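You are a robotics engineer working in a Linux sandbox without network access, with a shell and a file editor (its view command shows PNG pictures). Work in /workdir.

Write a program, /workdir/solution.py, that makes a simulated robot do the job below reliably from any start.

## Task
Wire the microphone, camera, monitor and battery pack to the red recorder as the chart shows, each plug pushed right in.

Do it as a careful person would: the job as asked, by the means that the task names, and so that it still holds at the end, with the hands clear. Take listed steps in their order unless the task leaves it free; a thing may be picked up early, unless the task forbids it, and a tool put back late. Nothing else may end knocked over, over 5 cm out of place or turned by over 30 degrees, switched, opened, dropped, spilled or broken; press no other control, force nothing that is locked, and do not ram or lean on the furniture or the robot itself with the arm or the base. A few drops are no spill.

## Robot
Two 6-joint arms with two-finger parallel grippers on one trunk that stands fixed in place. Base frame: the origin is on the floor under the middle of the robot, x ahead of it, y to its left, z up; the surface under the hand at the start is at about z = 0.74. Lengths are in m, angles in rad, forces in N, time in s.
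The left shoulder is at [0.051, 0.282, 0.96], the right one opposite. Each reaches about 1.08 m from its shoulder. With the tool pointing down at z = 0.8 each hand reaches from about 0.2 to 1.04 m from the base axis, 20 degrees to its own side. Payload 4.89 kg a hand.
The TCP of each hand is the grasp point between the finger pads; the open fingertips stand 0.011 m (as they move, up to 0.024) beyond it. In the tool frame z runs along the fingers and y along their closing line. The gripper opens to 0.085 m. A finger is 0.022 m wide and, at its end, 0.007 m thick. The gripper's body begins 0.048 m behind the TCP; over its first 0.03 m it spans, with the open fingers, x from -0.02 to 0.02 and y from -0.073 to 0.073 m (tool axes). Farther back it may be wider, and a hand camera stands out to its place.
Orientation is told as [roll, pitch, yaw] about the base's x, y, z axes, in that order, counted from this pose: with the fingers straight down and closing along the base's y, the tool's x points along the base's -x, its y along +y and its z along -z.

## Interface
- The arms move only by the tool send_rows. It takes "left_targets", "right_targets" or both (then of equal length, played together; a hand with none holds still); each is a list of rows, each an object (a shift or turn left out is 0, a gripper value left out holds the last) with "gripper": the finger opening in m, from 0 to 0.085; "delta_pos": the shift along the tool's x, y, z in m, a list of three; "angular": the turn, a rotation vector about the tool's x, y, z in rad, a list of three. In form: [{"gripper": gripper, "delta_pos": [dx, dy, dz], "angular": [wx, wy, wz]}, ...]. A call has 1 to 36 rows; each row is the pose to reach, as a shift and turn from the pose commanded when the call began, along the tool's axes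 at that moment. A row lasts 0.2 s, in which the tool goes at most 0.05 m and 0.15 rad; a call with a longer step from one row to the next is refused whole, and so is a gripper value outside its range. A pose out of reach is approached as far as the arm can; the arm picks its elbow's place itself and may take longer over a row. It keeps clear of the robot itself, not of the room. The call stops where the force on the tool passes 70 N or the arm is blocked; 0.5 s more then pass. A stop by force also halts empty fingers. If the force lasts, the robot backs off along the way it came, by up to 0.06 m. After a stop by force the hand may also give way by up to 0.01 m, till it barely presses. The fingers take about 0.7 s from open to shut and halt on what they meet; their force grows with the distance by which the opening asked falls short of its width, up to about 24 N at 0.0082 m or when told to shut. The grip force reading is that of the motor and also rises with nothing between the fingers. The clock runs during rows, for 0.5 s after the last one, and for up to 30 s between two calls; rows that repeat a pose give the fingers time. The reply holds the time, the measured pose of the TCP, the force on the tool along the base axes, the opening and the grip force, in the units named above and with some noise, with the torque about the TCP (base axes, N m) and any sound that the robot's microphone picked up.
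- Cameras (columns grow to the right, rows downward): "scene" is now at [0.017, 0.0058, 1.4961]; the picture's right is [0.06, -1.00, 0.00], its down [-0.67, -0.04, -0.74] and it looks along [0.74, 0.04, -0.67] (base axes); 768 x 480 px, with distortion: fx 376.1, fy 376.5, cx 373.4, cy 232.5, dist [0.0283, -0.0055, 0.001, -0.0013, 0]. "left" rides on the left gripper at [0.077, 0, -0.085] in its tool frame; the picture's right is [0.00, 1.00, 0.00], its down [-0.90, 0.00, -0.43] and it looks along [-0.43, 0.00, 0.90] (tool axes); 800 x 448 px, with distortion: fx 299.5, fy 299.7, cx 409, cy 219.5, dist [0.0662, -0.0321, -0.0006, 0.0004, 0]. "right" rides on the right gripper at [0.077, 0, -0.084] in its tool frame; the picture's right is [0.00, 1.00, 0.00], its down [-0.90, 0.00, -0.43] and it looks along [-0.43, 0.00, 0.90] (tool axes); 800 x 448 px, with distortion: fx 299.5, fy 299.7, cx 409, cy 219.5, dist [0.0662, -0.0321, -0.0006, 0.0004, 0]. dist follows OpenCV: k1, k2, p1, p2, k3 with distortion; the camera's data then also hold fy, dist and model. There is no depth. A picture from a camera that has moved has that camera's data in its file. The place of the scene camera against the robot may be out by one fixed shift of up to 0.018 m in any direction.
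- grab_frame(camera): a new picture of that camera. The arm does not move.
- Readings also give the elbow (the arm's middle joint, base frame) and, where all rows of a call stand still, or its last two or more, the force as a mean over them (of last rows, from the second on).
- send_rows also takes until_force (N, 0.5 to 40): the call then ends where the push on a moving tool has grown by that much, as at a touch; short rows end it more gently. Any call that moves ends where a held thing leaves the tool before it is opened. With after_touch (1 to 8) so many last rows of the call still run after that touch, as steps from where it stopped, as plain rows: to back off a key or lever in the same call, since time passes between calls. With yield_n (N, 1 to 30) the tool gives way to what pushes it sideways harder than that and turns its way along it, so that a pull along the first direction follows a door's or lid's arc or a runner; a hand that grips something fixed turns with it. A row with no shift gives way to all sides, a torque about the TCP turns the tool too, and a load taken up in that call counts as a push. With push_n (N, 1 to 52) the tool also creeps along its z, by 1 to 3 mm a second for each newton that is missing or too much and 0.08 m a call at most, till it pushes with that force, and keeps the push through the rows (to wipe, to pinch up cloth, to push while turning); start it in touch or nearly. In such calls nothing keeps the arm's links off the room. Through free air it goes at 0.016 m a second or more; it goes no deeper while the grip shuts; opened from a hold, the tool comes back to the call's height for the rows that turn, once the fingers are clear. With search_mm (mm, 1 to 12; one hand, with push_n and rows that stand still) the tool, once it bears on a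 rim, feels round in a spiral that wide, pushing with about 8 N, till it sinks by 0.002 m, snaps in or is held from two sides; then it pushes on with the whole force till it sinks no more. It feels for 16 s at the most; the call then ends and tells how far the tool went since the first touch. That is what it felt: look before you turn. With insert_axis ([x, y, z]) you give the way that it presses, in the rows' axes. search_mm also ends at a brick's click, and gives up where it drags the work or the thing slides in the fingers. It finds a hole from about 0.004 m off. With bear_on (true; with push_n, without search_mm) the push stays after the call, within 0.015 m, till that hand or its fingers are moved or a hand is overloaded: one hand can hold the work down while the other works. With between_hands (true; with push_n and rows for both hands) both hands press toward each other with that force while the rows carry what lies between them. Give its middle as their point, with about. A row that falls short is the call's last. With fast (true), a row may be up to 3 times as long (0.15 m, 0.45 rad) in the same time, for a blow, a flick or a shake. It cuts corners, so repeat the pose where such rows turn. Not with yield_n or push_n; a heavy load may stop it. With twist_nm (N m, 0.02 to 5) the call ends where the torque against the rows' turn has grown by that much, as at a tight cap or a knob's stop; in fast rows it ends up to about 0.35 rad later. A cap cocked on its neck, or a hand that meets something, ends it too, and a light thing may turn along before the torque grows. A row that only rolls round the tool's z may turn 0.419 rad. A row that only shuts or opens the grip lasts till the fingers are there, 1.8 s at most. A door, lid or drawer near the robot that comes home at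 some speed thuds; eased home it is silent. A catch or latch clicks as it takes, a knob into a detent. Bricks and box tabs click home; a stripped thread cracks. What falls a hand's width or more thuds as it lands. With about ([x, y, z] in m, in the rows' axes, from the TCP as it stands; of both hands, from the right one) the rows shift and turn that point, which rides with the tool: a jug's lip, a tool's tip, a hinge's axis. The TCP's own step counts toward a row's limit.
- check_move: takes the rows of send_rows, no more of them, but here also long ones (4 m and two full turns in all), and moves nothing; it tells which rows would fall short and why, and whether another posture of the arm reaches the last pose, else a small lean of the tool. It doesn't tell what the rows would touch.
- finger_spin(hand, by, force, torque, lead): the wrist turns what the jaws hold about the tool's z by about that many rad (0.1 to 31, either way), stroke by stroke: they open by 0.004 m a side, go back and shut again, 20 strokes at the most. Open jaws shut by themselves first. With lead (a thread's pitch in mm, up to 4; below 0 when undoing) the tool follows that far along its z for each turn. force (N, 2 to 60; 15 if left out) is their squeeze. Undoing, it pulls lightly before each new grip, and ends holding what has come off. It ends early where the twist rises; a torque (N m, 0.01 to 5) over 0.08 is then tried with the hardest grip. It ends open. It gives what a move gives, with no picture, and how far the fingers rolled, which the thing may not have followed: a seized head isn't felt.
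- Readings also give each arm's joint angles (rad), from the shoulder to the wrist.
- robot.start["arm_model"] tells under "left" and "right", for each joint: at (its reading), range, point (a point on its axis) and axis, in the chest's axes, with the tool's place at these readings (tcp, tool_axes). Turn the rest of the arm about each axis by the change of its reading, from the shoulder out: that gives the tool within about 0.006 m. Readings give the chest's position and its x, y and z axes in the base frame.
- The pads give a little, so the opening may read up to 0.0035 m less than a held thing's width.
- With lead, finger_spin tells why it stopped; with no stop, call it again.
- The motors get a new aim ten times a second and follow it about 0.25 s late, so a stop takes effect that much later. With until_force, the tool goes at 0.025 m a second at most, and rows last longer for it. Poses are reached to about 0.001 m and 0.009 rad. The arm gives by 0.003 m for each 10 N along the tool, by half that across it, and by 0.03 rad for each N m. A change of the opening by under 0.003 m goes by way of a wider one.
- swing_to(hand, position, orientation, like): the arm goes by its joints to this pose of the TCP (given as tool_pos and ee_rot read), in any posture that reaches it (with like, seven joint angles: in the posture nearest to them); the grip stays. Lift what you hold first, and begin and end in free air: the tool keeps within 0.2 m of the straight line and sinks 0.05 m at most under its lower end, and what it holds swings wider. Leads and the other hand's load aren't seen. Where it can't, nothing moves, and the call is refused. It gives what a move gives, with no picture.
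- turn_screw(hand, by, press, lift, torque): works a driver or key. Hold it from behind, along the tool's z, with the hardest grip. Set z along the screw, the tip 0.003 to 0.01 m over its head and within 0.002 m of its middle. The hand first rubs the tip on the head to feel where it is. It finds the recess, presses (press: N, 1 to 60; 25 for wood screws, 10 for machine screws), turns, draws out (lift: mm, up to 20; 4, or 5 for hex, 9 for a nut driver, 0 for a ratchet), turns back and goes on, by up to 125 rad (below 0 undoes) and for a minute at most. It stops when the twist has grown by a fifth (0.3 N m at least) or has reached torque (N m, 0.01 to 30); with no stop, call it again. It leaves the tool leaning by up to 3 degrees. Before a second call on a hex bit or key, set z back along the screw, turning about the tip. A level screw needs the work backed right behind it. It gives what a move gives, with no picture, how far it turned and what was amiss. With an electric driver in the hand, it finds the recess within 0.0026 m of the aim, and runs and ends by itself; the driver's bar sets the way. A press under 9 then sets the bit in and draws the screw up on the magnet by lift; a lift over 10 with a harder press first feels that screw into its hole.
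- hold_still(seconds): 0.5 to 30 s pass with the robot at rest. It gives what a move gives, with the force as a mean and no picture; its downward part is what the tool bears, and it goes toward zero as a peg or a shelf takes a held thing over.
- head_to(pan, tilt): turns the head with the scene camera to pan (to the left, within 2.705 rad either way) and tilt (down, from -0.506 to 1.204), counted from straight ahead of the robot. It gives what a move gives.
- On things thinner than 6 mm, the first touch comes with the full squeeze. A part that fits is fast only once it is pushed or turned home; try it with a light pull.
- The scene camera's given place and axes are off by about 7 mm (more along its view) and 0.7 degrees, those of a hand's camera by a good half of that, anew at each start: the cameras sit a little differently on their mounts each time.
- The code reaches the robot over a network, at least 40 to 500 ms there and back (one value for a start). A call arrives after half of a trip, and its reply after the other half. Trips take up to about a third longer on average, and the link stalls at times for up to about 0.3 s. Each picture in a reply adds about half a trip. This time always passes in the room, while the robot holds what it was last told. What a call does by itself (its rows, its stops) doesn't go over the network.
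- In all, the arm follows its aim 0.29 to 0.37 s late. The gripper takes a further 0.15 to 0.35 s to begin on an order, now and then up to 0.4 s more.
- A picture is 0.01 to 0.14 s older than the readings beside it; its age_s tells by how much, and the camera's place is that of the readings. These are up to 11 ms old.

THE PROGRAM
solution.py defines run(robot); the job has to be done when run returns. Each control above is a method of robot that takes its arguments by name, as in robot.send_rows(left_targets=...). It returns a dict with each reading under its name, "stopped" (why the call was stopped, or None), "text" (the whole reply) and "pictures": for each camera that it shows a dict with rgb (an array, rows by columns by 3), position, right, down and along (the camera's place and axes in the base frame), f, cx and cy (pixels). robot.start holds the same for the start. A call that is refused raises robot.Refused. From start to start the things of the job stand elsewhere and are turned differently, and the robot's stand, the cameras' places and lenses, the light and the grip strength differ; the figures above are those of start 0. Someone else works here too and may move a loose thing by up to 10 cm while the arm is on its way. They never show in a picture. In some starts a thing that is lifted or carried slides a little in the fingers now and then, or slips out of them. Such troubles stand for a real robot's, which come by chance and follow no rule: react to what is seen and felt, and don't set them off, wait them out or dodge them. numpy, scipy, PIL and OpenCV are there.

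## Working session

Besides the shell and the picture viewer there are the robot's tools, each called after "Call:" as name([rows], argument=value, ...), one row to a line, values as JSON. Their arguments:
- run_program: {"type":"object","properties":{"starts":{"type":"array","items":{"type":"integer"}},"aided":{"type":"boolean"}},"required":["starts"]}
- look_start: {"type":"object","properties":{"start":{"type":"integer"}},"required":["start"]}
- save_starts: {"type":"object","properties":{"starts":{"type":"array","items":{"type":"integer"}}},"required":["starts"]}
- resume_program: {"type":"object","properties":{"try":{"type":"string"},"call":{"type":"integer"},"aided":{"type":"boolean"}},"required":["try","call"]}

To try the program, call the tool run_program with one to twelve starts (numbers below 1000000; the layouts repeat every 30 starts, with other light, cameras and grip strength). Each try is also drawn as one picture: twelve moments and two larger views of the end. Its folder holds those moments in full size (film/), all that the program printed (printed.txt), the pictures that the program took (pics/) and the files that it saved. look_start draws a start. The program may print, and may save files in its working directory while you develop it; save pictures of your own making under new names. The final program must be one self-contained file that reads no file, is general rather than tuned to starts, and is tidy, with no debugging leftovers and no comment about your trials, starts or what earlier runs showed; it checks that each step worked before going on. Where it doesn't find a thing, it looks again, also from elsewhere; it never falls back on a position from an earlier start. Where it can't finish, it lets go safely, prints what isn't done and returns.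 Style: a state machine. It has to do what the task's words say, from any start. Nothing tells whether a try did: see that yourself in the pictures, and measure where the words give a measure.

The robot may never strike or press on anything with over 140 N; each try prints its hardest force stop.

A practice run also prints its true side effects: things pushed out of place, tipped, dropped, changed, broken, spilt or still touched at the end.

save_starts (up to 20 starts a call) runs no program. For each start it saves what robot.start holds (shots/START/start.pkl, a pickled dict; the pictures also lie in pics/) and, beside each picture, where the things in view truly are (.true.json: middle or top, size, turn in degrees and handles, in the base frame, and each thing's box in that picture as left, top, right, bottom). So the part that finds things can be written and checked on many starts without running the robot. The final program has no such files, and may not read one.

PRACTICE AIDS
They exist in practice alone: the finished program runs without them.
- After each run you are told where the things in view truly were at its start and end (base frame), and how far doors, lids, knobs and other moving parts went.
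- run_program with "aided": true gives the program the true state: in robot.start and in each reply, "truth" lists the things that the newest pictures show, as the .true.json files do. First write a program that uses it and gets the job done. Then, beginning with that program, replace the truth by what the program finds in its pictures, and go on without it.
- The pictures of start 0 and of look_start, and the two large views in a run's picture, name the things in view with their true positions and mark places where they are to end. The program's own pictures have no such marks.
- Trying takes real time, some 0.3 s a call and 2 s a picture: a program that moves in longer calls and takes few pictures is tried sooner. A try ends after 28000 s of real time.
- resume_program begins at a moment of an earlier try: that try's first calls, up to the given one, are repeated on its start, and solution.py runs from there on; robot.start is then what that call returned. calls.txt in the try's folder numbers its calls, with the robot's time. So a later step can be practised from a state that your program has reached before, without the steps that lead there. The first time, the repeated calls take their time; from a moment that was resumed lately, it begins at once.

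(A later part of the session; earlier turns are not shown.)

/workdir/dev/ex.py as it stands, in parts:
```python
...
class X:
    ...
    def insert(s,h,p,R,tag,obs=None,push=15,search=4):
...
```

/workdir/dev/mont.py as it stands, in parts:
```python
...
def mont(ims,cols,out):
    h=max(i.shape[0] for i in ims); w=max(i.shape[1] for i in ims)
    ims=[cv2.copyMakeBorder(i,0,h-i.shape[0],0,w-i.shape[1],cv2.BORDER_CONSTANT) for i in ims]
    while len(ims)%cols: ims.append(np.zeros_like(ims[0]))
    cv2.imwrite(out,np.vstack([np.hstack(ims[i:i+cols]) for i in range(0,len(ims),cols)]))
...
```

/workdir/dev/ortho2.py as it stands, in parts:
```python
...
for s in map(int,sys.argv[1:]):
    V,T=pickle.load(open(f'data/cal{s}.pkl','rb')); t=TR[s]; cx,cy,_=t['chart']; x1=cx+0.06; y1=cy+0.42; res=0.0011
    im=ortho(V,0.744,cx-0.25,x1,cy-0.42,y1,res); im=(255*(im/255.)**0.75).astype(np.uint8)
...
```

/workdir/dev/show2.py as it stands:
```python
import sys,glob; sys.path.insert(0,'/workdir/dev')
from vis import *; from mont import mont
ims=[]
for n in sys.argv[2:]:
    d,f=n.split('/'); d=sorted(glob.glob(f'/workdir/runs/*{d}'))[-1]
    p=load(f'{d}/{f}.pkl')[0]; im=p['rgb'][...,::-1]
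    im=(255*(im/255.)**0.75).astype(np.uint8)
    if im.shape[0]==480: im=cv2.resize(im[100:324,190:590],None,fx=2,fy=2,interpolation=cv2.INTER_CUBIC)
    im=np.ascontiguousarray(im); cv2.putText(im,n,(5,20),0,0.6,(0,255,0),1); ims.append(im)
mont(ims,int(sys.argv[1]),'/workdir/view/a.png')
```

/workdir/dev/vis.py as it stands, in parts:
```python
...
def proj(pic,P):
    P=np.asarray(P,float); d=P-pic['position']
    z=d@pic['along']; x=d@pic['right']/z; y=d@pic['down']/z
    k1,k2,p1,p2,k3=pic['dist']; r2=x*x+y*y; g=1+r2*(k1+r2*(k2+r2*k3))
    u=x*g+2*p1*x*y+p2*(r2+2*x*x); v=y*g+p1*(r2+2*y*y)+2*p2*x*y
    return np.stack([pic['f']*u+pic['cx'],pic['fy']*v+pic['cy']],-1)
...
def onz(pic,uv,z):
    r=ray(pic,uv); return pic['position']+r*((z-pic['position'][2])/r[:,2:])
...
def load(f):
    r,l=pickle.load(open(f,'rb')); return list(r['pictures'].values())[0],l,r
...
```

View /workdir/view/a.png

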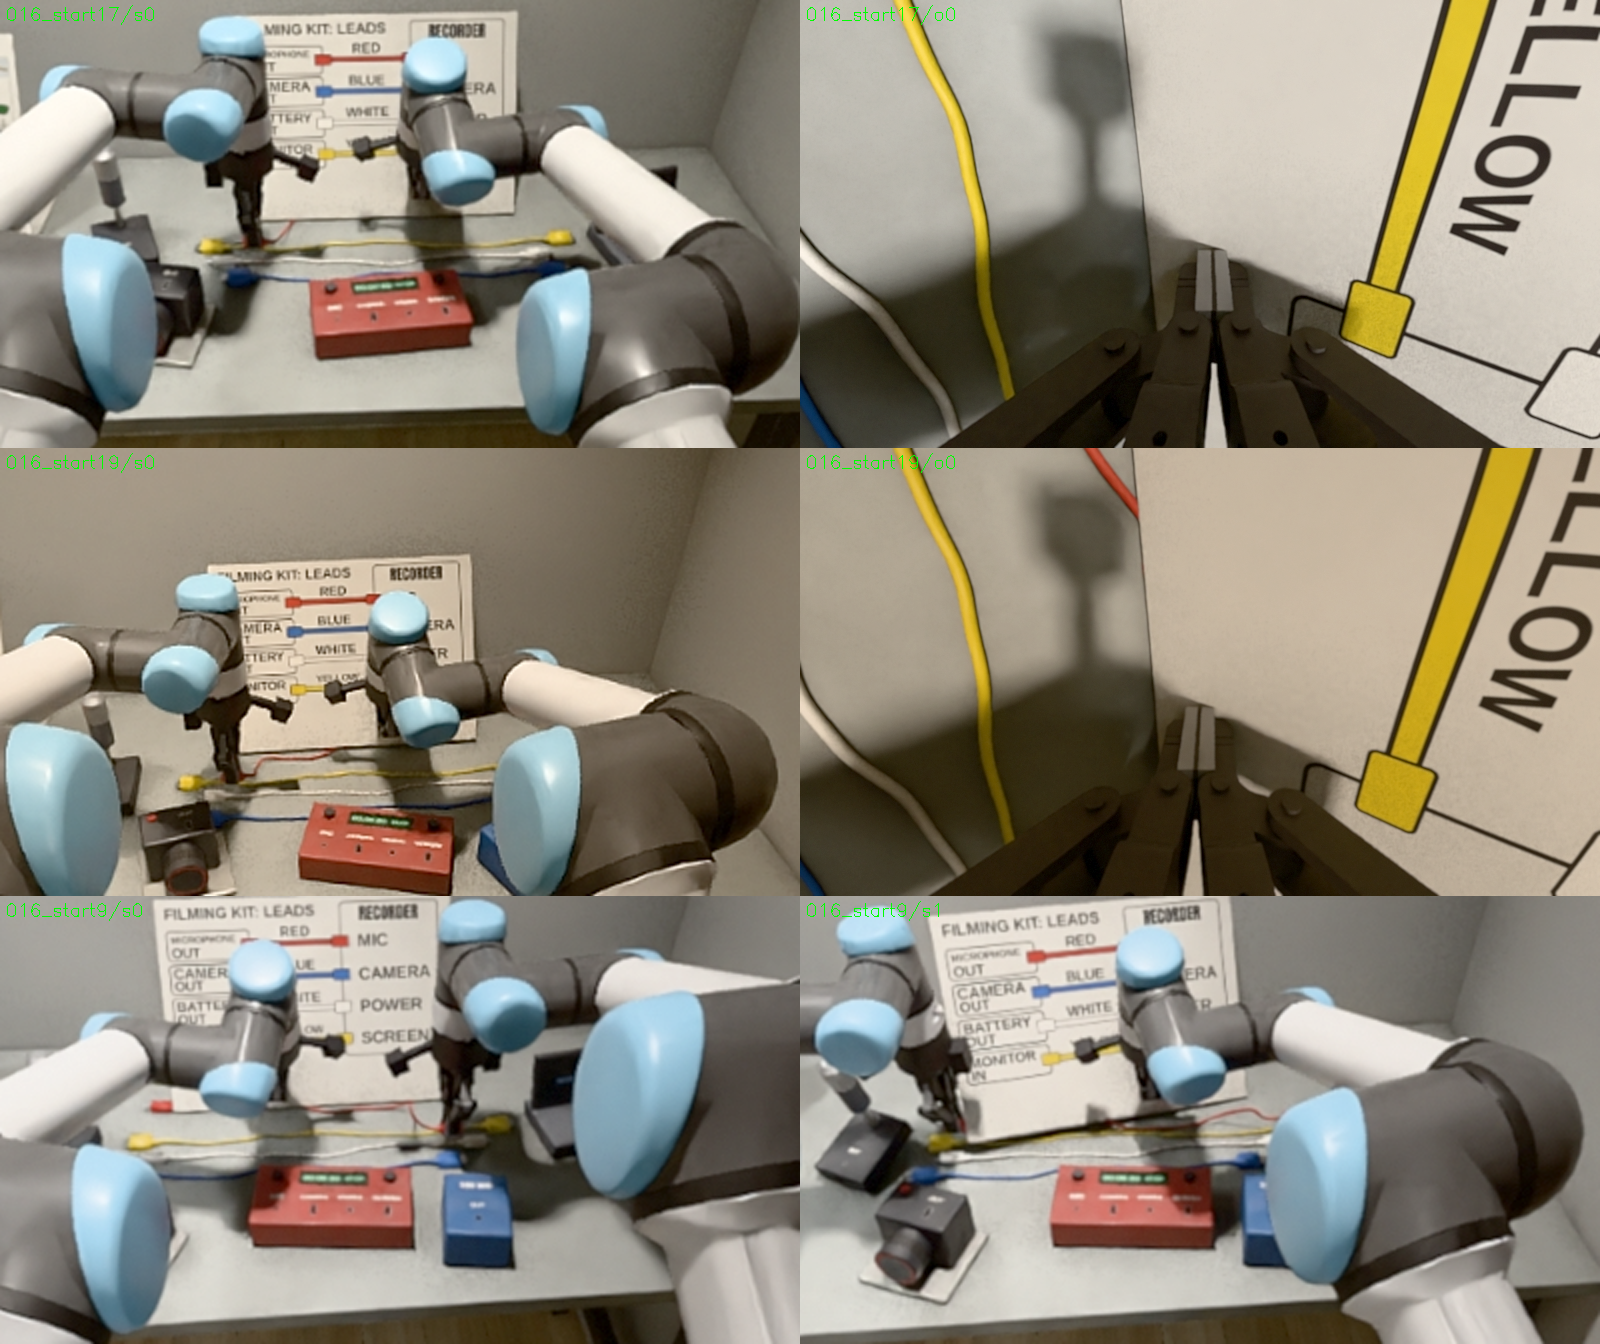

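```bash
cd /workdir; for d in runs/00[5-9]* runs/010* runs/014*; do echo $d: $(ls $d | grep pkl | sed 's/.pkl//' | tr '\n' ' '); done; cat runs/014_start17/printed.txt | head -30;  python3 -c "
import pickle
T=pickle.load(open('data/truth.pkl','rb'))
for s in range(30):
    t=T[s]; c=t['chart']; print(s,[round(x,3) for x in c],[ (round((t[k][0]-c[0])*1000),round((t[k][1]-c[1])*1000),round((t[k][2]-.74)*1000),t[k][3]) for k in ('redL','redR') if k in t])
"
```

```text
runs/005_start11: c1 g1 g2 g3 g4 s0
runs/006_start0: L0 L1 L2 L3 L4 L5 R0 R1 R2 R3 R4 R5 S
runs/006_start11: L0 L1 L2 L3 L4 L5 R0 R1 R2 R3 R4 R5 S
runs/006_start20: L0 L1 L2 L3 L4 L5 R0 R1 R2 R3 R4 R5 S
runs/006_start22: L0 L1 L2 L3 L4 L5 R0 R1 R2 R3 R4 R5 S
runs/006_start3: L0 L1 L2 L3 L4 L5 R0 R1 R2 R3 R4 R5 S
runs/006_start8: L0 L1 L2 L3 L4 L5 R0 R1 R2 R3 R4 R5 S
runs/007_start3: x
runs/008_start20: s1 s2 s3 y0 y1 y2 y3 y4 y5 y6 y7 y8
runs/009_start2: r0 r1 s0 s2 s4 s6 s8 s9
runs/010_start2: a0 a1 s2 s4 s5 s7 s9
runs/014_start12: o0 o1 o2 o3 s0 s1 s2 s3
runs/014_start16: o0 o1 o2 o3 s0 s1 s2 s3
runs/014_start17: f1 o0 o1 o2 s0 s1 s2
runs/014_start19: f1 o0 o1 o2 o3 s0 s1 s2 s3
runs/014_start23: o0 o1 o2 o3 s0 s1 s2 s3
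runs/014_start27: o0 o1 o2 o3 s0 s1 s2 s3
17 grasp [ 90.   0. -15.   1.] 0.038 0.009
w 0.0141
press stopped in row 1 (right hand): the force on the tool changed by as much as was asked; the commanded pose now lies on the row's line, as far along as the tool got [ 0.005 -0.    -0.004] [-2.49 -0.01  2.94]
0 [1.003 0.229 0.775] F [ 0.3 -2.7 -2.1] hold [-2.1  1.2  3.4] 0.0141 None
0 [0.999 0.259 0.78 ] F [ 3.1 -6.6 -2.7] hold [-2.8  2.3  1.6] 0.0141 None
1 [0.969 0.256 0.816] F [ 0.8  0.4 -2.2] hold [-5.3  2.4  3.8] 0.0137 None
1 [0.968 0.257 0.818] F [ 0.4 -0.4 -0.5] hold [-1.   0.7  0.6] 0.0001 stopped in row 1 (left hand): 
0 [0.939, -0.004, -91.8] [(-14, 259, 6, 0.0), (-14, -261, 6, 0.0)]
1 [0.947, -0.025, -90.5] [(-22, 280, 6, 0.0), (-22, -240, 6, 0.0)]
2 [0.946, -0.115, -89.8] [(-4, 258, 6, -1.0), (47, -258, 6, 5.0)]
3 [0.945, -0.109, -90.3] [(16, 343, 6, -6.0), (-40, -173, 6, -6.0)]
4 [0.997, -0.016, -89.9] [(10, 261, 7, -10.0), (-23, -258, 6, -3.0)]
5 [0.938, -0.008, -89.9] [(-12, 263, 6, 0.0), (-12, -257, 6, 0.0)]
6 [0.942, -0.109, -89.2] [(1, 264, 7, 7.0), (13, -253, 6, 1.0)]
7 [1.049, -0.094, -90.4] [(-66, 327, 6, 2.0), (-47, -190, 6, 1.0)]
8 [1.046, -0.065, -90.0] [(-42, 212, 6, -5.0), (-89, -306, 6, -5.0)]
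9 [0.936, -0.005, -89.8] [(5, 259, 6, 4.0), (38, -261, 7, 4.0)]
10 [0.949, 0.002, -90.7] [(-24, 253, 6, 0.0), (-24, -267, 6, 0.0)]
11 [1.05, -0.081, -89.3] [(2, 261, 6, 5.0), (35, -258, 6, 4.0)]
12 [0.946, -0.015, -90.1] [(46, 361, 6, -10.0), (-40, -150, 6, -9.0)]
13 [1.046, -0.015, -89.9] [(-8, 262, 6, 2.0), (10, -257, 6, 0.0)]
14 [0.945, -0.115, -90.0] [(-11, 259, 6, 2.0), (9, -259, 9, 0.0)]
15 [0.941, -0.011, -89.3] [(3, 260, 6, -2.0), (-13, -260, 6, -2.0)]
16 [0.947, -0.015, -90.2] [(-9, 252, 6, 4.0), (32, -263, 6, 5.0)]
17 [0.995, -0.065, -89.8] [(17, 268, 6, 1.0), (25, -254, 6, 1.0)]
18 [0.939, 0.003, -91.1] [(-31, 246, 6, 3.0), (-5, -273, 6, 3.0)]
19 [0.947, -0.065, -90.3] [(19, 258, 6, -1.0), (4, -261, 8, -4.0)]
20 [0.944, 0.003, -92.2] [(-19, 252, 6, 0.0), (-19, -268, 6, 0.0)]
21 [0.946, -0.014, -90.0] [(8, 257, 6, 1.0), (25, -263, 8, 1.0)]
22 [0.986, -0.01, -90.3] [(-2, 328, 6, -2.0), (-23, -191, 6, -2.0)]
23 [0.985, -0.054, -89.4] [(18, 258, 7, -2.0), (-3, -258, 9, 1.0)]
24 [0.997, -0.1, -89.8] [(23, 258, 6, -7.0), (-8, -260, 6, 4.0)]
25 [0.997, -0.115, -89.8] [(-37, 195, 6, 2.0), (21, -314, 6, -6.0)]
26 [1.044, -0.015, -90.1] [(6, 265, 7, 0.0), (15, -254, 7, 11.0)]
27 [0.946, -0.015, -90.3] [(-8, 264, 6, 3.0), (18, -254, 6, 2.0)]
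28 [0.944, -0.015, -89.9] [(-15, 282, 6, -1.0), (-22, -238, 6, -1.0)]
29 [0.946, -0.037, -90.1] [(-30, 211, 6, 8.0), (46, -302, 6, 9.0)]
```

```bash
cd /workdir; python3 dev/show2.py 2 009_start2/r0 009_start2/r1 010_start2/a0 010_start2/a1 014_start17/f1 014_start19/f1 && echo ok
```

```text
ok
```

View /workdir/view/a.png

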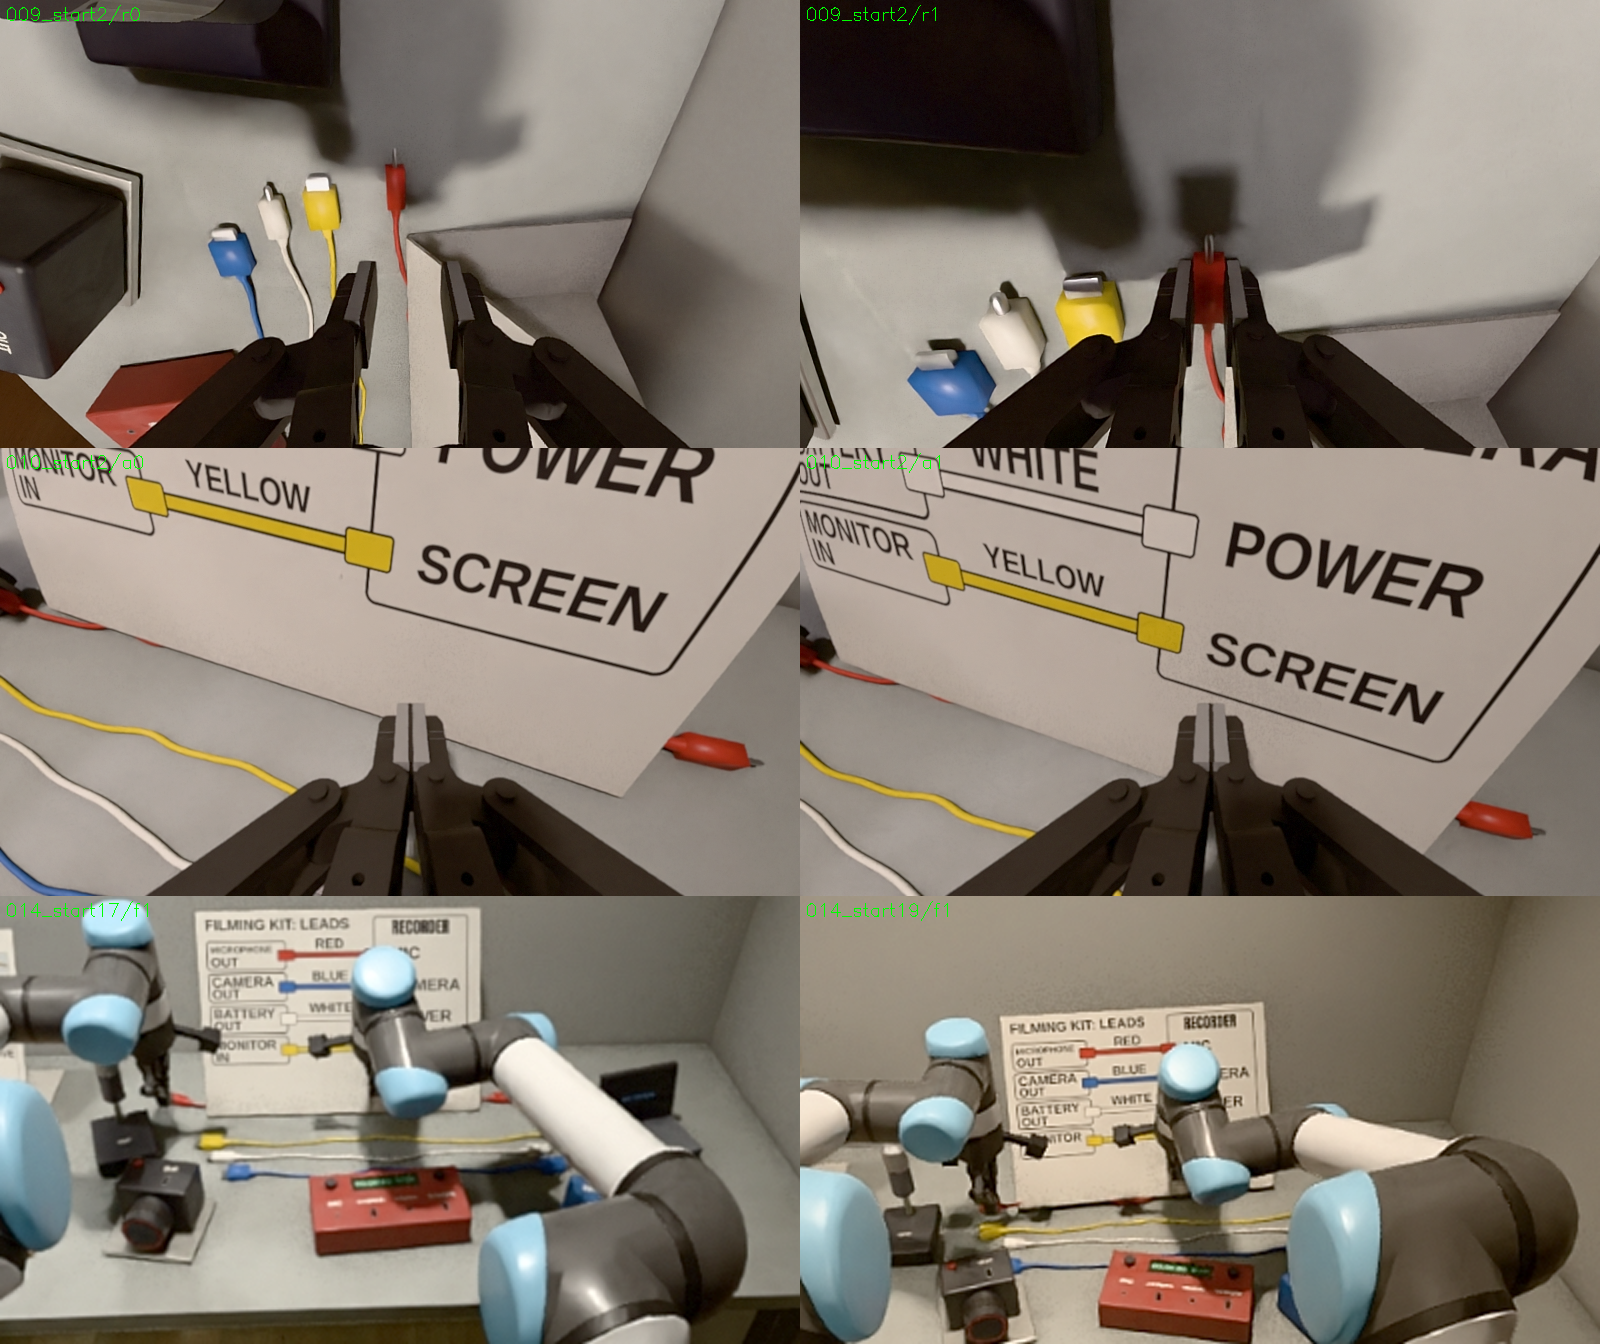

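```bash
cd /workdir; cat > /tmp/a.py <<'P'
import sys; sys.path.insert(0,'/workdir/dev')
from vis import *; from mont import mont
import glob
ims=[]
for f in ['runs/009_start2/r0.pkl','runs/005_start11/g1.pkl','runs/005_start11/g2.pkl','runs/005_start11/c1.pkl']:
    p=load(f)[0]; im=p['rgb'][...,::-1]; im=(255*(im/255.)**0.6).astype(np.uint8); print(f,p['position'].round(3),p['along'].round(2))
    ims.append(cv2.resize(im,(800,448)))
mont(ims,2,'view/a.png')
P
python3 /tmp/a.py; ls runs/016_start9/film; python3 -c "
import cv2
print(cv2.imread('/workdir/runs/016_start9/film.png').shape)"
```

```text
runs/009_start2/r0.pkl [0.932 0.231 0.94 ] [ 0.09 -0.53 -0.84]
runs/005_start11/g1.pkl [0.6  0.17 1.1 ] [ 0. -1. -0.]
runs/005_start11/g2.pkl [0.599 0.17  1.1  ] [-0. -1.  0.]
runs/005_start11/c1.pkl [0.85 0.25 1.05] [ 0.53 -0.18 -0.83]
00_0s.png
01_6s.png
02_18s.png
03_25s.png
04_33s.png
05_38s.png
06_50s.png
07_55s.png
08_70s.png
09_76s.png
10_85s.png
11_85s.png
(1000, 1280, 3)
```

```bash
cd /workdir; cat > /tmp/a.py <<'P'
import sys; sys.path.insert(0,'/workdir/dev')
from vis import *; from mont import mont
import glob
ims=[]
p=load('runs/009_start2/r0.pkl')[0]; im=p['rgb'][...,::-1]; im=(255*(im/255.)**0.7).astype(np.uint8)
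ims.append(cv2.resize(im[180:448,340:800],(800,448),interpolation=cv2.INTER_CUBIC))
for uv in [(410,238),(632,218),(600,300),(500,293),(690,447)]: print(uv,onz(p,uv,0.742))
V,T=pickle.load(open('data/cal17.pkl','rb'))
for i in (3,9,4):
    im=V[i]['rgb'][...,::-1]; ims.append((255*(im/255.)**0.7).astype(np.uint8))
mont(ims,2,'view/a.png')
P
python3 /tmp/a.py
```

```text
(410, 238) [[0.95216054 0.08747306 0.742     ]]
(632, 218) [[1.14036958 0.09128838 0.742     ]]
(600, 300) [[ 1.14573217 -0.00756364  0.742     ]]
(500, 293) [[1.03861084 0.01446588 0.742     ]]
(690, 447) [[ 1.46078876 -0.42840342  0.742     ]]
```

View /workdir/view/a.png

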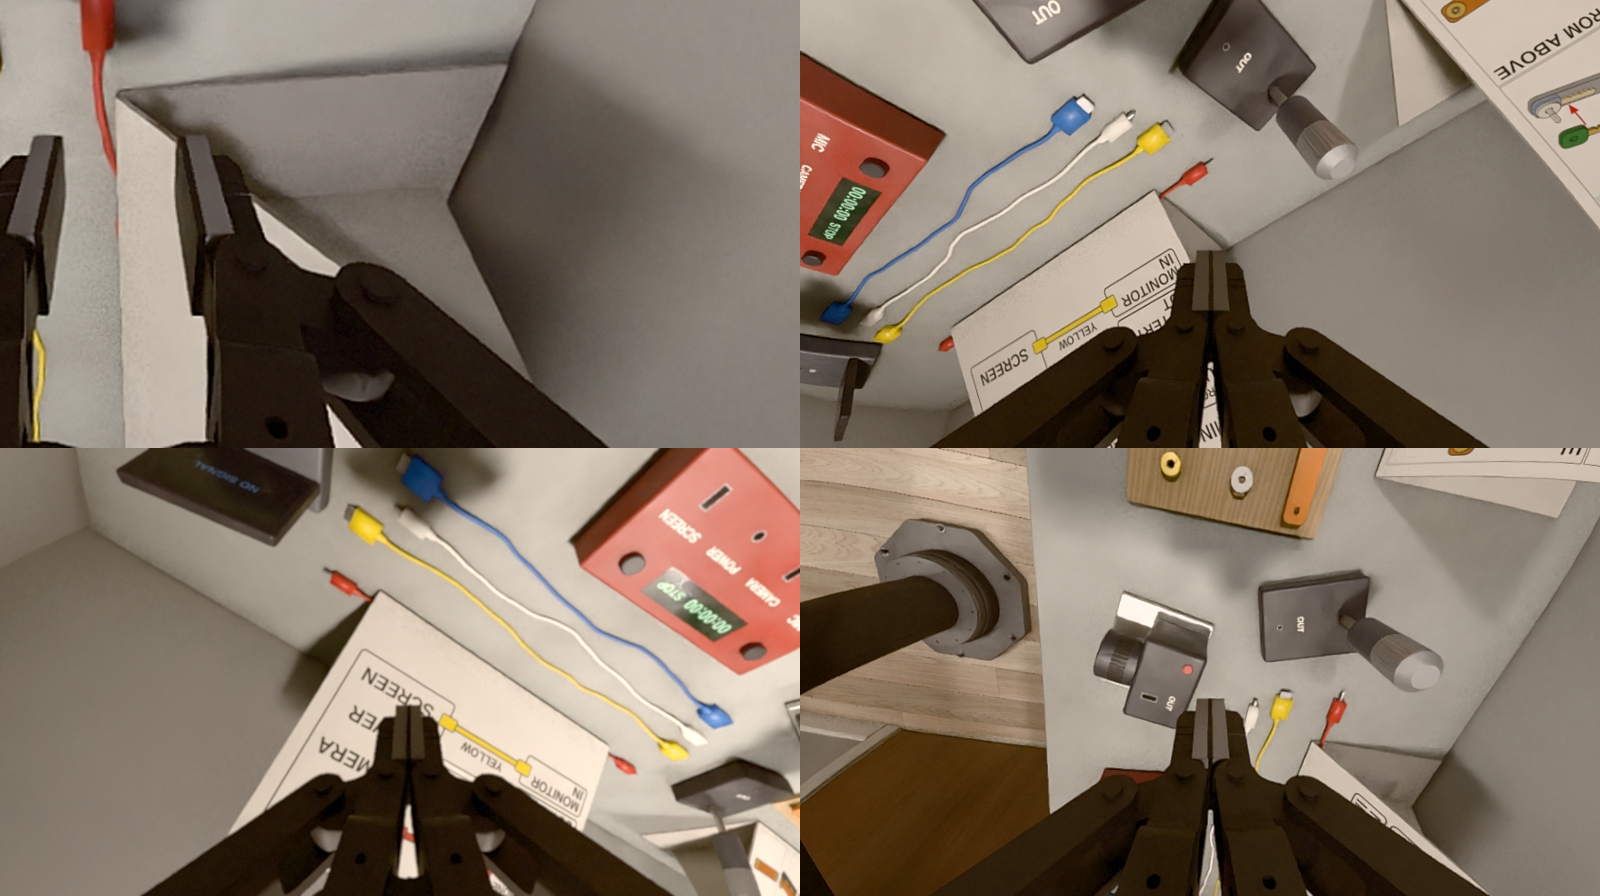

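```bash
cd /workdir; cat > /tmp/a.py <<'P'
import sys; sys.path.insert(0,'/workdir/dev')
from vis import *; from mont import mont
TR=pickle.load(open('data/truth.pkl','rb'))
ims=[]
for s in (2,6,9,11,12,13,14,16,17,19,21,23,24,25,26,27,29):
    V,T=pickle.load(open(f'data/cal{s}.pkl','rb')); t=TR[s]; c=t['chart']
    for k,sg,idx in (('redL',1,(4,)),('redR',-1,(10,))):
        if t[k][0]-c[0]<0.004: continue
        v=V[idx[0]]; uv=proj(v,[c[0]+0.02,c[1]+sg*0.21,0.742]).astype(int)
        im=cv2.getRectSubPix(v['rgb'][...,::-1].copy(),(90,90),(float(uv[0]),float(uv[1])))
        im=(255*(im/255.)**0.6).astype(np.uint8); im=cv2.resize(im,(260,260),interpolation=cv2.INTER_CUBIC)
        cv2.putText(im,f'{s} {k} {round((t[k][0]-c[0])*1000)}',(3,15),0,0.5,(0,255,0),1); ims.append(im)
mont(ims,6,'view/a.png'); print(len(ims))
P
python3 /tmp/a.py
```

```text
22
```

View /workdir/view/a.png

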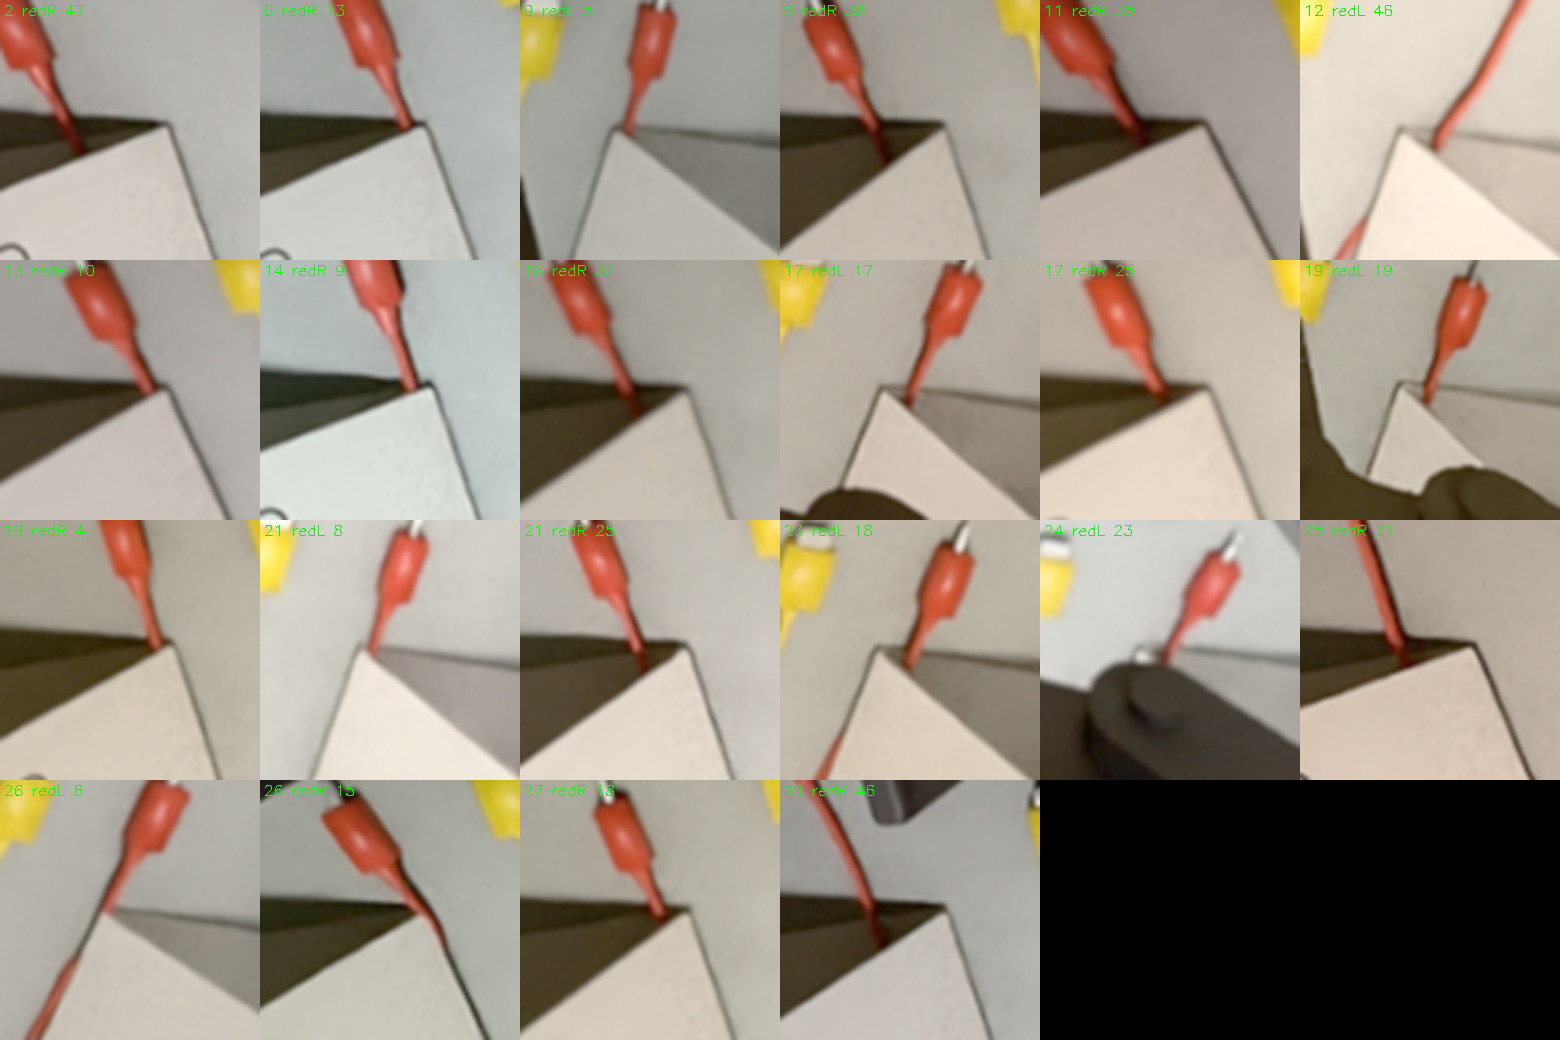

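```bash
cd /workdir; cat > /tmp/a.py <<'P'
import sys; sys.path.insert(0,'/workdir/dev')
from vis import *; from mont import mont
import glob
ims=[]
for s in (17,19,9):
  for n in ('s0','mid'):
    p=load(f'runs/016_start{s}/{n}.pkl')[0]; im=p['rgb'][...,::-1]; im=(255*(im/255.)**0.7).astype(np.uint8)
    uv=proj(p,[1.0,-0.05,0.75]).astype(int)
    ims.append(cv2.resize(im[uv[1]-45:uv[1]+45,uv[0]-130:uv[0]+130],None,fx=3,fy=3,interpolation=cv2.INTER_CUBIC))
mont(ims,2,'view/a.png')
P
python3 /tmp/a.py; cat runs/016_start17/calls.txt | cut -c1-150
```

```text
1 1.9 s send_rows
2 6.8 s send_rows
3 8.0 s send_rows
4 9.1 s send_rows
5 10.3 s send_rows
6 11.3 s send_rows
7 12.6 s send_rows
8 13.8 s send_rows
9 15.2 s send_rows
10 19.8 s send_rows
11 22.1 s send_rows
12 23.7 s send_rows
13 25.0 s send_rows
14 26.7 s send_rows
15 29.7 s send_rows
16 32.7 s send_rows
17 32.8 s grab_frame
18 33.0 s grab_frame
19 34.4 s send_rows
20 35.2 s send_rows
21 36.6 s send_rows
22 37.7 s send_rows
23 38.9 s send_rows
24 43.7 s send_rows
25 48.3 s send_rows
26 48.4 s grab_frame
```

View /workdir/view/a.png

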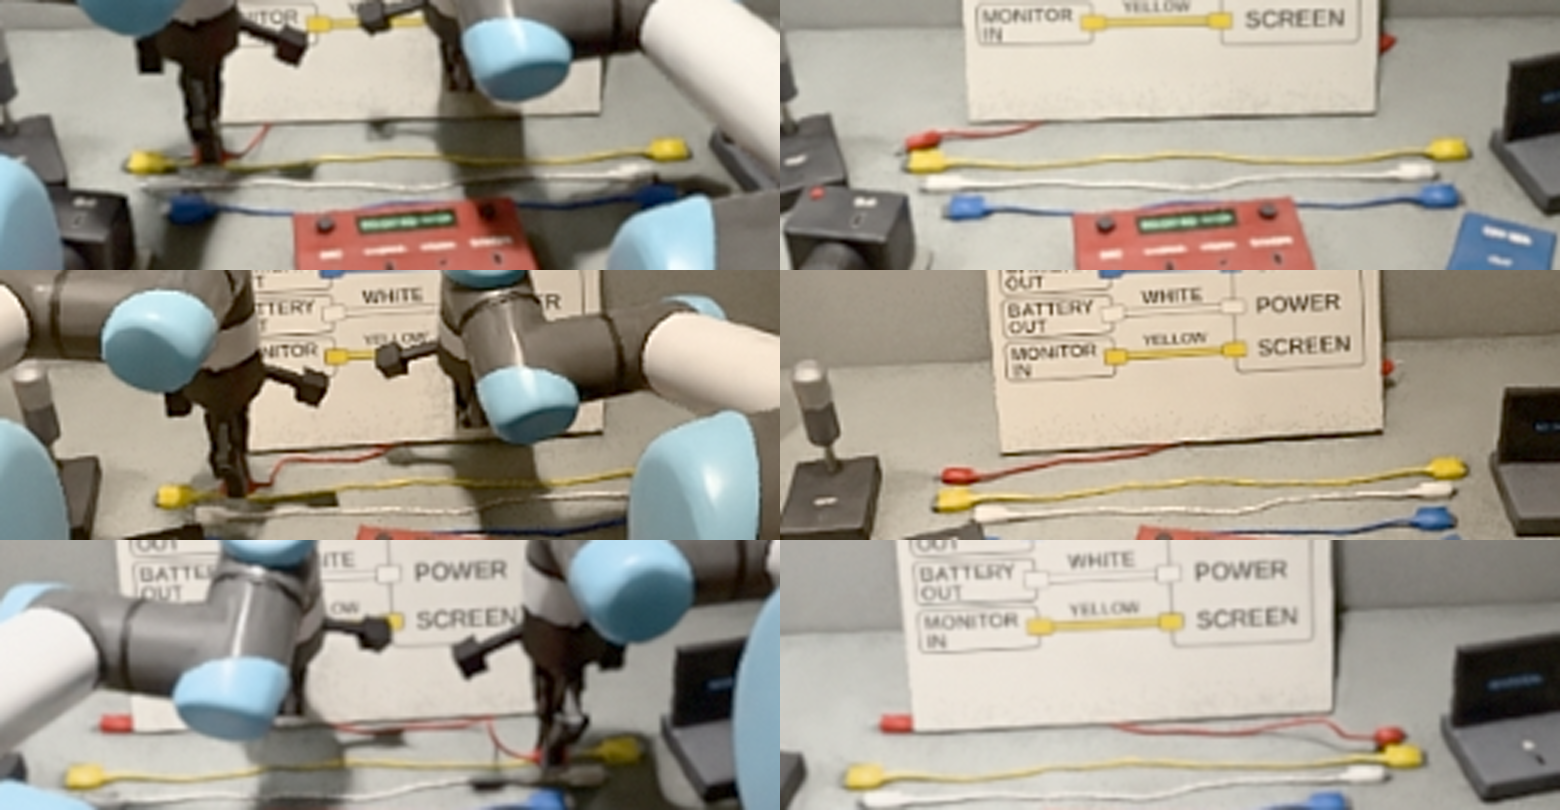

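```bash
cd /workdir; cat > /tmp/a.py <<'P'
import sys; sys.path.insert(0,'/workdir/dev')
from vis import *
import glob,os
TR=pickle.load(open('data/truth.pkl','rb'))
for d in sorted(glob.glob('runs/014*'))+['runs/016_start17','runs/016_start19','runs/016_start9']:
    s=int(d.split('start')[1]); t=TR[s]; print(d,'chart',np.round(t['chart'],3),t['redL'][:2],t['redR'][:2])
    for f in sorted(glob.glob(d+'/*.pkl'),key=os.path.getmtime):
        p,l,r=load(f)
        q=[(np.round(x['centre'],3).tolist(),x['yaw']) for x in r.get('truth',[]) if x['name']=='red plug']
        if os.path.basename(f)[0]!='o': print('   ',os.path.basename(f)[:-4],q,'L',np.round(l['left_tool_pos'],2),'R',np.round(l['right_tool_pos'],2))
P
python3 /tmp/a.py; cut -c1-90 runs/014_start{27,12,23}/printed.txt
```

```text
runs/014_start12 chart [ 9.46e-01 -1.50e-02 -9.01e+01] (0.992, 0.346) (0.906, -0.165)
    s0 [([0.993, 0.345, 0.746], -6.0), ([0.906, -0.165, 0.747], -9.0)] L [0.97 0.1  0.81] R [ 0.91 -0.16  0.76]
    s1 [([0.993, 0.345, 0.746], -6.0), ([0.799, -0.102, 0.843], -9.0)] L [0.97 0.1  0.81] R [ 0.8  -0.1   0.86]
    s2 [([1.046, 0.284, 0.746], -23.0), ([0.66, -0.004, 0.852], -10.0)] L [0.96 0.1  0.81] R [ 0.66 -0.    0.87]
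    s3 [([1.004, 0.202, 0.747], -62.0), ([0.52, 0.098, 0.854], -10.0)] L [0.96 0.1  0.81] R [0.52 0.1  0.87]
runs/014_start16 chart [ 9.47e-01 -1.50e-02 -9.02e+01] (0.938, 0.237) (0.979, -0.278)
    s0 [([0.937, 0.237, 0.747], 4.0), ([0.98, -0.276, 0.746], 1.0)] L [0.94 0.24 0.76] R [ 0.97 -0.1   0.81]
    s1 [([0.801, 0.162, 0.853], 4.0), ([0.982, -0.269, 0.746], 2.0)] L [0.8  0.16 0.87] R [ 0.97 -0.1   0.81]
    s2 [([0.7, 0.022, 0.854], 4.0), ([0.974, -0.251, 0.746], 10.0)] L [0.7  0.02 0.87] R [ 0.97 -0.1   0.81]
    s3 [([0.524, -0.076, 0.851], 5.0), ([0.975, -0.158, 0.756], -152.0)] L [ 0.52 -0.08  0.87] R [ 0.96 -0.1   0.81]
runs/014_start17 chart [ 9.95e-01 -6.50e-02 -8.98e+01] (1.012, 0.203) (1.02, -0.319)
    s0 [([1.011, 0.203, 0.747], 1.0), ([1.021, -0.317, 0.746], -3.0)] L [1.   0.2  0.77] R [ 1.02 -0.05  0.81]
    s1 [([1.004, 0.261, 0.756], 1.0), ([1.025, -0.262, 0.746], 1.0)] L [1.   0.26 0.78] R [ 1.02 -0.05  0.81]
    f1 [([1.049, 0.259, 0.747], -22.0), ([1.033, -0.256, 0.746], -4.0)] L [0.97 0.26 0.82] R [ 1.02 -0.05  0.81]
    s2 [([1.049, 0.259, 0.747], -22.0), ([1.033, -0.256, 0.746], -4.0)] L [0.97 0.26 0.82] R [ 1.02 -0.05  0.81]
runs/014_start19 chart [ 9.47e-01 -6.50e-02 -9.03e+01] (0.966, 0.193) (0.951, -0.326)
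    s0 [([0.965, 0.194, 0.747], -1.0), ([0.958, -0.325, 0.747], -8.0)] L [0.96 0.19 0.77] R [ 0.97 -0.1   0.81]
    f1 [([0.915, 0.194, 0.774], 0.0), ([1.037, -0.269, 0.752], 11.0)] L [0.91 0.19 0.79] R [ 0.96 -0.1   0.82]
    s1 [([0.915, 0.194, 0.773], 0.0), ([1.037, -0.268, 0.753], 12.0)] L [0.91 0.19 0.79] R [ 0.96 -0.1   0.82]
    s2 [([0.721, 0.082, 0.85], -1.0), ([1.052, -0.182, 0.757], 4.0)] L [0.72 0.08 0.87] R [ 0.96 -0.09  0.82]
    s3 [([0.523, -0.077, 0.852], -1.0), ([0.959, -0.178, 0.755], 18.0)] L [ 0.52 -0.08  0.87] R [ 0.96 -0.1   0.82]
runs/014_start23 chart [ 9.85e-01 -5.40e-02 -8.94e+01] (1.003, 0.204) (0.982, -0.312)
    s0 [([1.02, 0.203, 0.747], 1.0), ([0.981, -0.311, 0.749], 1.0)] L [1.01 0.05 0.8 ] R [ 0.98 -0.31  0.77]
    s1 [([1.047, 0.178, 0.748], -16.0), ([0.922, -0.311, 0.783], 1.0)] L [1.   0.05 0.8 ] R [ 0.92 -0.31  0.8 ]
    s2 [([1.058, 0.127, 0.75], -42.0), ([0.76, -0.22, 0.855], 1.0)] L [1.01 0.05 0.8 ] R [ 0.76 -0.22  0.87]
    s3 [([1.033, 0.083, 0.755], -80.0), ([0.559, -0.051, 0.853], 1.0)] L [1.01 0.05 0.8 ] R [ 0.56 -0.05  0.87]
runs/014_start27 chart [ 9.46e-01 -1.50e-02 -9.03e+01] (0.938, 0.249) (0.964, -0.269)
    s0 [([0.939, 0.247, 0.746], 1.0), ([0.962, -0.269, 0.747], 2.0)] L [0.97 0.1  0.81] R [ 0.96 -0.27  0.77]
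    s1 [([0.942, 0.217, 0.749], -5.0), ([0.899, -0.279, 0.781], 1.0)] L [0.96 0.1  0.81] R [ 0.9  -0.28  0.8 ]
    s2 [([0.931, 0.152, 0.746], -6.0), ([0.717, -0.223, 0.848], 2.0)] L [0.96 0.1  0.81] R [ 0.72 -0.22  0.87]
    s3 [([0.906, 0.044, 0.746], -176.0), ([0.54, -0.101, 0.85], 2.0)] L [0.96 0.1  0.81] R [ 0.54 -0.1   0.87]
runs/016_start17 chart [ 9.95e-01 -6.50e-02 -8.98e+01] (1.012, 0.203) (1.02, -0.319)
    s0 [([0.909, 0.129, 0.778], 1.0), ([1.14, -0.296, 0.747], 114.0)] L [0.91 0.13 0.8 ] R [ 1.01 -0.11  0.8 ]
    mid [([0.971, 0.204, 0.749], -153.0), ([1.131, -0.292, 0.746], 37.0)] L [0.58 0.36 1.03] R [ 0.58 -0.36  1.03]
runs/016_start19 chart [ 9.47e-01 -6.50e-02 -9.03e+01] (0.966, 0.193) (0.951, -0.326)
    s0 [([0.863, 0.128, 0.779], -1.0), ([1.049, -0.288, 0.765], -21.0)] L [0.86 0.12 0.8 ] R [ 0.96 -0.11  0.79]
    mid [([0.922, 0.195, 0.747], -7.0), ([1.05, -0.285, 0.765], -22.0)] L [0.58 0.36 1.03] R [ 0.58 -0.36  1.03]
    s1 [([0.921, 0.2, 0.746], -6.0), ([1.058, -0.278, 0.752], 14.0)] L [ 0.96 -0.02  0.8 ] R [ 1.02 -0.3   0.79]
runs/016_start9 chart [ 9.36e-01 -5.00e-03 -8.98e+01] (0.941, 0.254) (0.974, -0.266)
    s0 [([0.968, 0.223, 0.747], -4.0), ([0.848, -0.196, 0.782], 4.0)] L [0.96 0.04 0.79] R [ 0.85 -0.19  0.8 ]
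    mid [([0.968, 0.223, 0.747], -4.0), ([0.907, -0.266, 0.751], 32.0)] L [0.58 0.36 1.03] R [ 0.58 -0.36  1.03]
    s1 [([0.881, 0.218, 0.784], -3.0), ([0.906, -0.265, 0.751], 48.0)] L [0.88 0.22 0.8 ] R [ 0.93 -0.05  0.8 ]
27 grasp [100.   0.   0.   1.] 0.028 0.01
w 0.0131
press stopped in row 1 (left hand): the force on the tool changed by as much as was asked;
0 [ 0.932 -0.273  0.782] F [ 5.7  5.6 -2.3] hold [-12.4   1.3   5.3] 0.0129 None
0 [ 0.9   -0.28   0.801] F [ 6.9  6.1 -3.7] hold [-21.9   1.6   7.7] 0.0132 None
1 [ 0.864 -0.268  0.816] F [ 3.4  5.2 -1.1] hold [-6.4 -0.4  6.3] 0.0127 None
1 [ 0.83  -0.256  0.829] F [ 7.6  6.4 -4. ] hold [-12.7  -0.5   8.4] 0.0133 None
1 [ 0.792 -0.245  0.843] F [ 7.4  4.6 -5. ] hold [-19.9  -0.2  11.6] 0.0133 None
1 [ 0.756 -0.233  0.856] F [ 9.6  3.6 -4.9] hold [-23.2   2.3  11.8] 0.0133 None
1 [ 0.718 -0.222  0.869] F [ 0.1  0.6 -0.5] hold [-11.4  -4.1   7.7] 0.0133 None
2 [ 0.681 -0.198  0.87 ] F [-0.5  0.2  0.1] hold [-11.8  -2.9   7.6] 0.0133 None
2 [ 0.647 -0.174  0.87 ] F [ 0.2  0.3 -0.5] hold [-11.4  -3.5   7.3] 0.0129 None
2 [ 0.612 -0.15   0.87 ] F [ 0.9  1.2 -0.2] hold [-10.6  -3.4   7.1] 0.0129 None
2 [ 0.576 -0.123  0.871] F [-0.4  1.1  0.3] hold [-10.8  -3.1   7.7] 0.0129 None
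2 [ 0.54  -0.099  0.87 ] F [ 0.9 -0.1  0.5] hold [-11.4  -3.4   7.6] 0.0129 None
12 grasp [90.  0.  0.  0.] 0.017 0.037
w 0.0134
press stopped in row 1 (left hand): the force on the tool changed by as much as was asked;
0 [ 0.879 -0.148  0.787] F [ 0.3  0.3 -0.3] hold [-0.2  0.1  0.3] 0.0129 None
0 [ 0.853 -0.132  0.813] F [ 0.3 -0.6 -1.2] hold [-0.9  0.2  0.4] 0.0129 None
0 [ 0.826 -0.116  0.836] F [-0.  -0.6 -0.5] hold [-1.  -0.4  0.3] 0.0129 None
0 [ 0.8   -0.1    0.861] F [ 1.   0.5 -1.4] hold [-1.   0.7  0.2] 0.0129 None
1 [ 0.766 -0.074  0.862] F [ 1.9  1.5 -1.1] hold [-0.6 -1.8  1.1] 0.0129 None
1 [ 0.731 -0.05   0.865] F [ 4.7  4.3 -2.9] hold [-6.2 -2.5  3. ] 0.0132 None
1 [ 0.695 -0.023  0.868] F [ 8.3  3.5 -4.2] hold [-7.5 -4.2  4.1] 0.0132 None
1 [ 0.661 -0.002  0.87 ] F [ 8.8  3.8 -3.2] hold [-9.1 -4.3  4.9] 0.0132 None
2 [0.625 0.024 0.871] F [ 8.6  2.8 -3.1] hold [-11.1  -4.5   3.9] 0.0132 None
2 [0.592 0.049 0.871] F [10.5  3.  -3.4] hold [-11.   -3.8   4.3] 0.0132 None
2 [0.556 0.073 0.871] F [ 8.7  1.5 -2.7] hold [-11.2  -3.9   4.6] 0.0132 None
2 [0.521 0.1   0.872] F [11.6  1.1 -3.5] hold [-13.6  -3.3   5.7] 0.0132 None
23 grasp [90.  0.  5.  1.] 0.03 0.016
w 0.013
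press None [ 0.006  0.001 -0.012] [-2.21  0.24  2.75]
0 [ 0.95  -0.309  0.782] F [ 2.2  3.6 -2.8] hold [-5.9 -3.3  3. ] 0.0126 None
0 [ 0.92  -0.31   0.799] F [ 6.6  6.5 -3.4] hold [-16.2  -1.8   9.2] 0.0126 None
1 [ 0.882 -0.288  0.817] F [ 9.6  4.3 -4.5] hold [-21.2   2.2  11.1] 0.0133 None
1 [ 0.84  -0.266  0.835] F [10.8  4.2 -5. ] hold [-22.6   2.2  11.4] 0.0133 None
1 [ 0.798 -0.245  0.853] F [-0.8 -1.  -0.8] hold [-9.2 -1.5  5.1] 0.0133 None
1 [ 0.76  -0.219  0.872] F [-0.1 -0.5 -0. ] hold [-8.1 -1.9  5.1] 0.0133 None
2 [ 0.729 -0.193  0.872] F [-1.2  0.1 -0.1] hold [-8.8 -2.2  6. ] 0.0133 None
2 [ 0.694 -0.164  0.872] F [-0.6 -0.6 -0.2] hold [-9.1 -1.3  4.9] 0.0128 None
2 [ 0.659 -0.135  0.87 ] F [-1.2 -1.7  0.8] hold [-8.6 -1.6  5.6] 0.0128 None
2 [ 0.631 -0.109  0.871] F [ 2.6  0.6 -1.3] hold [-8.  -1.8  5.7] 0.0128 None
2 [ 0.598 -0.08   0.87 ] F [11.5  2.  -3.2] hold [-11.   -4.2   6.2] 0.0134 None
2 [ 0.559 -0.051  0.87 ] F [ 8.8  1.  -2.5] hold [-11.5  -3.7   6. ] 0.0134 None
```

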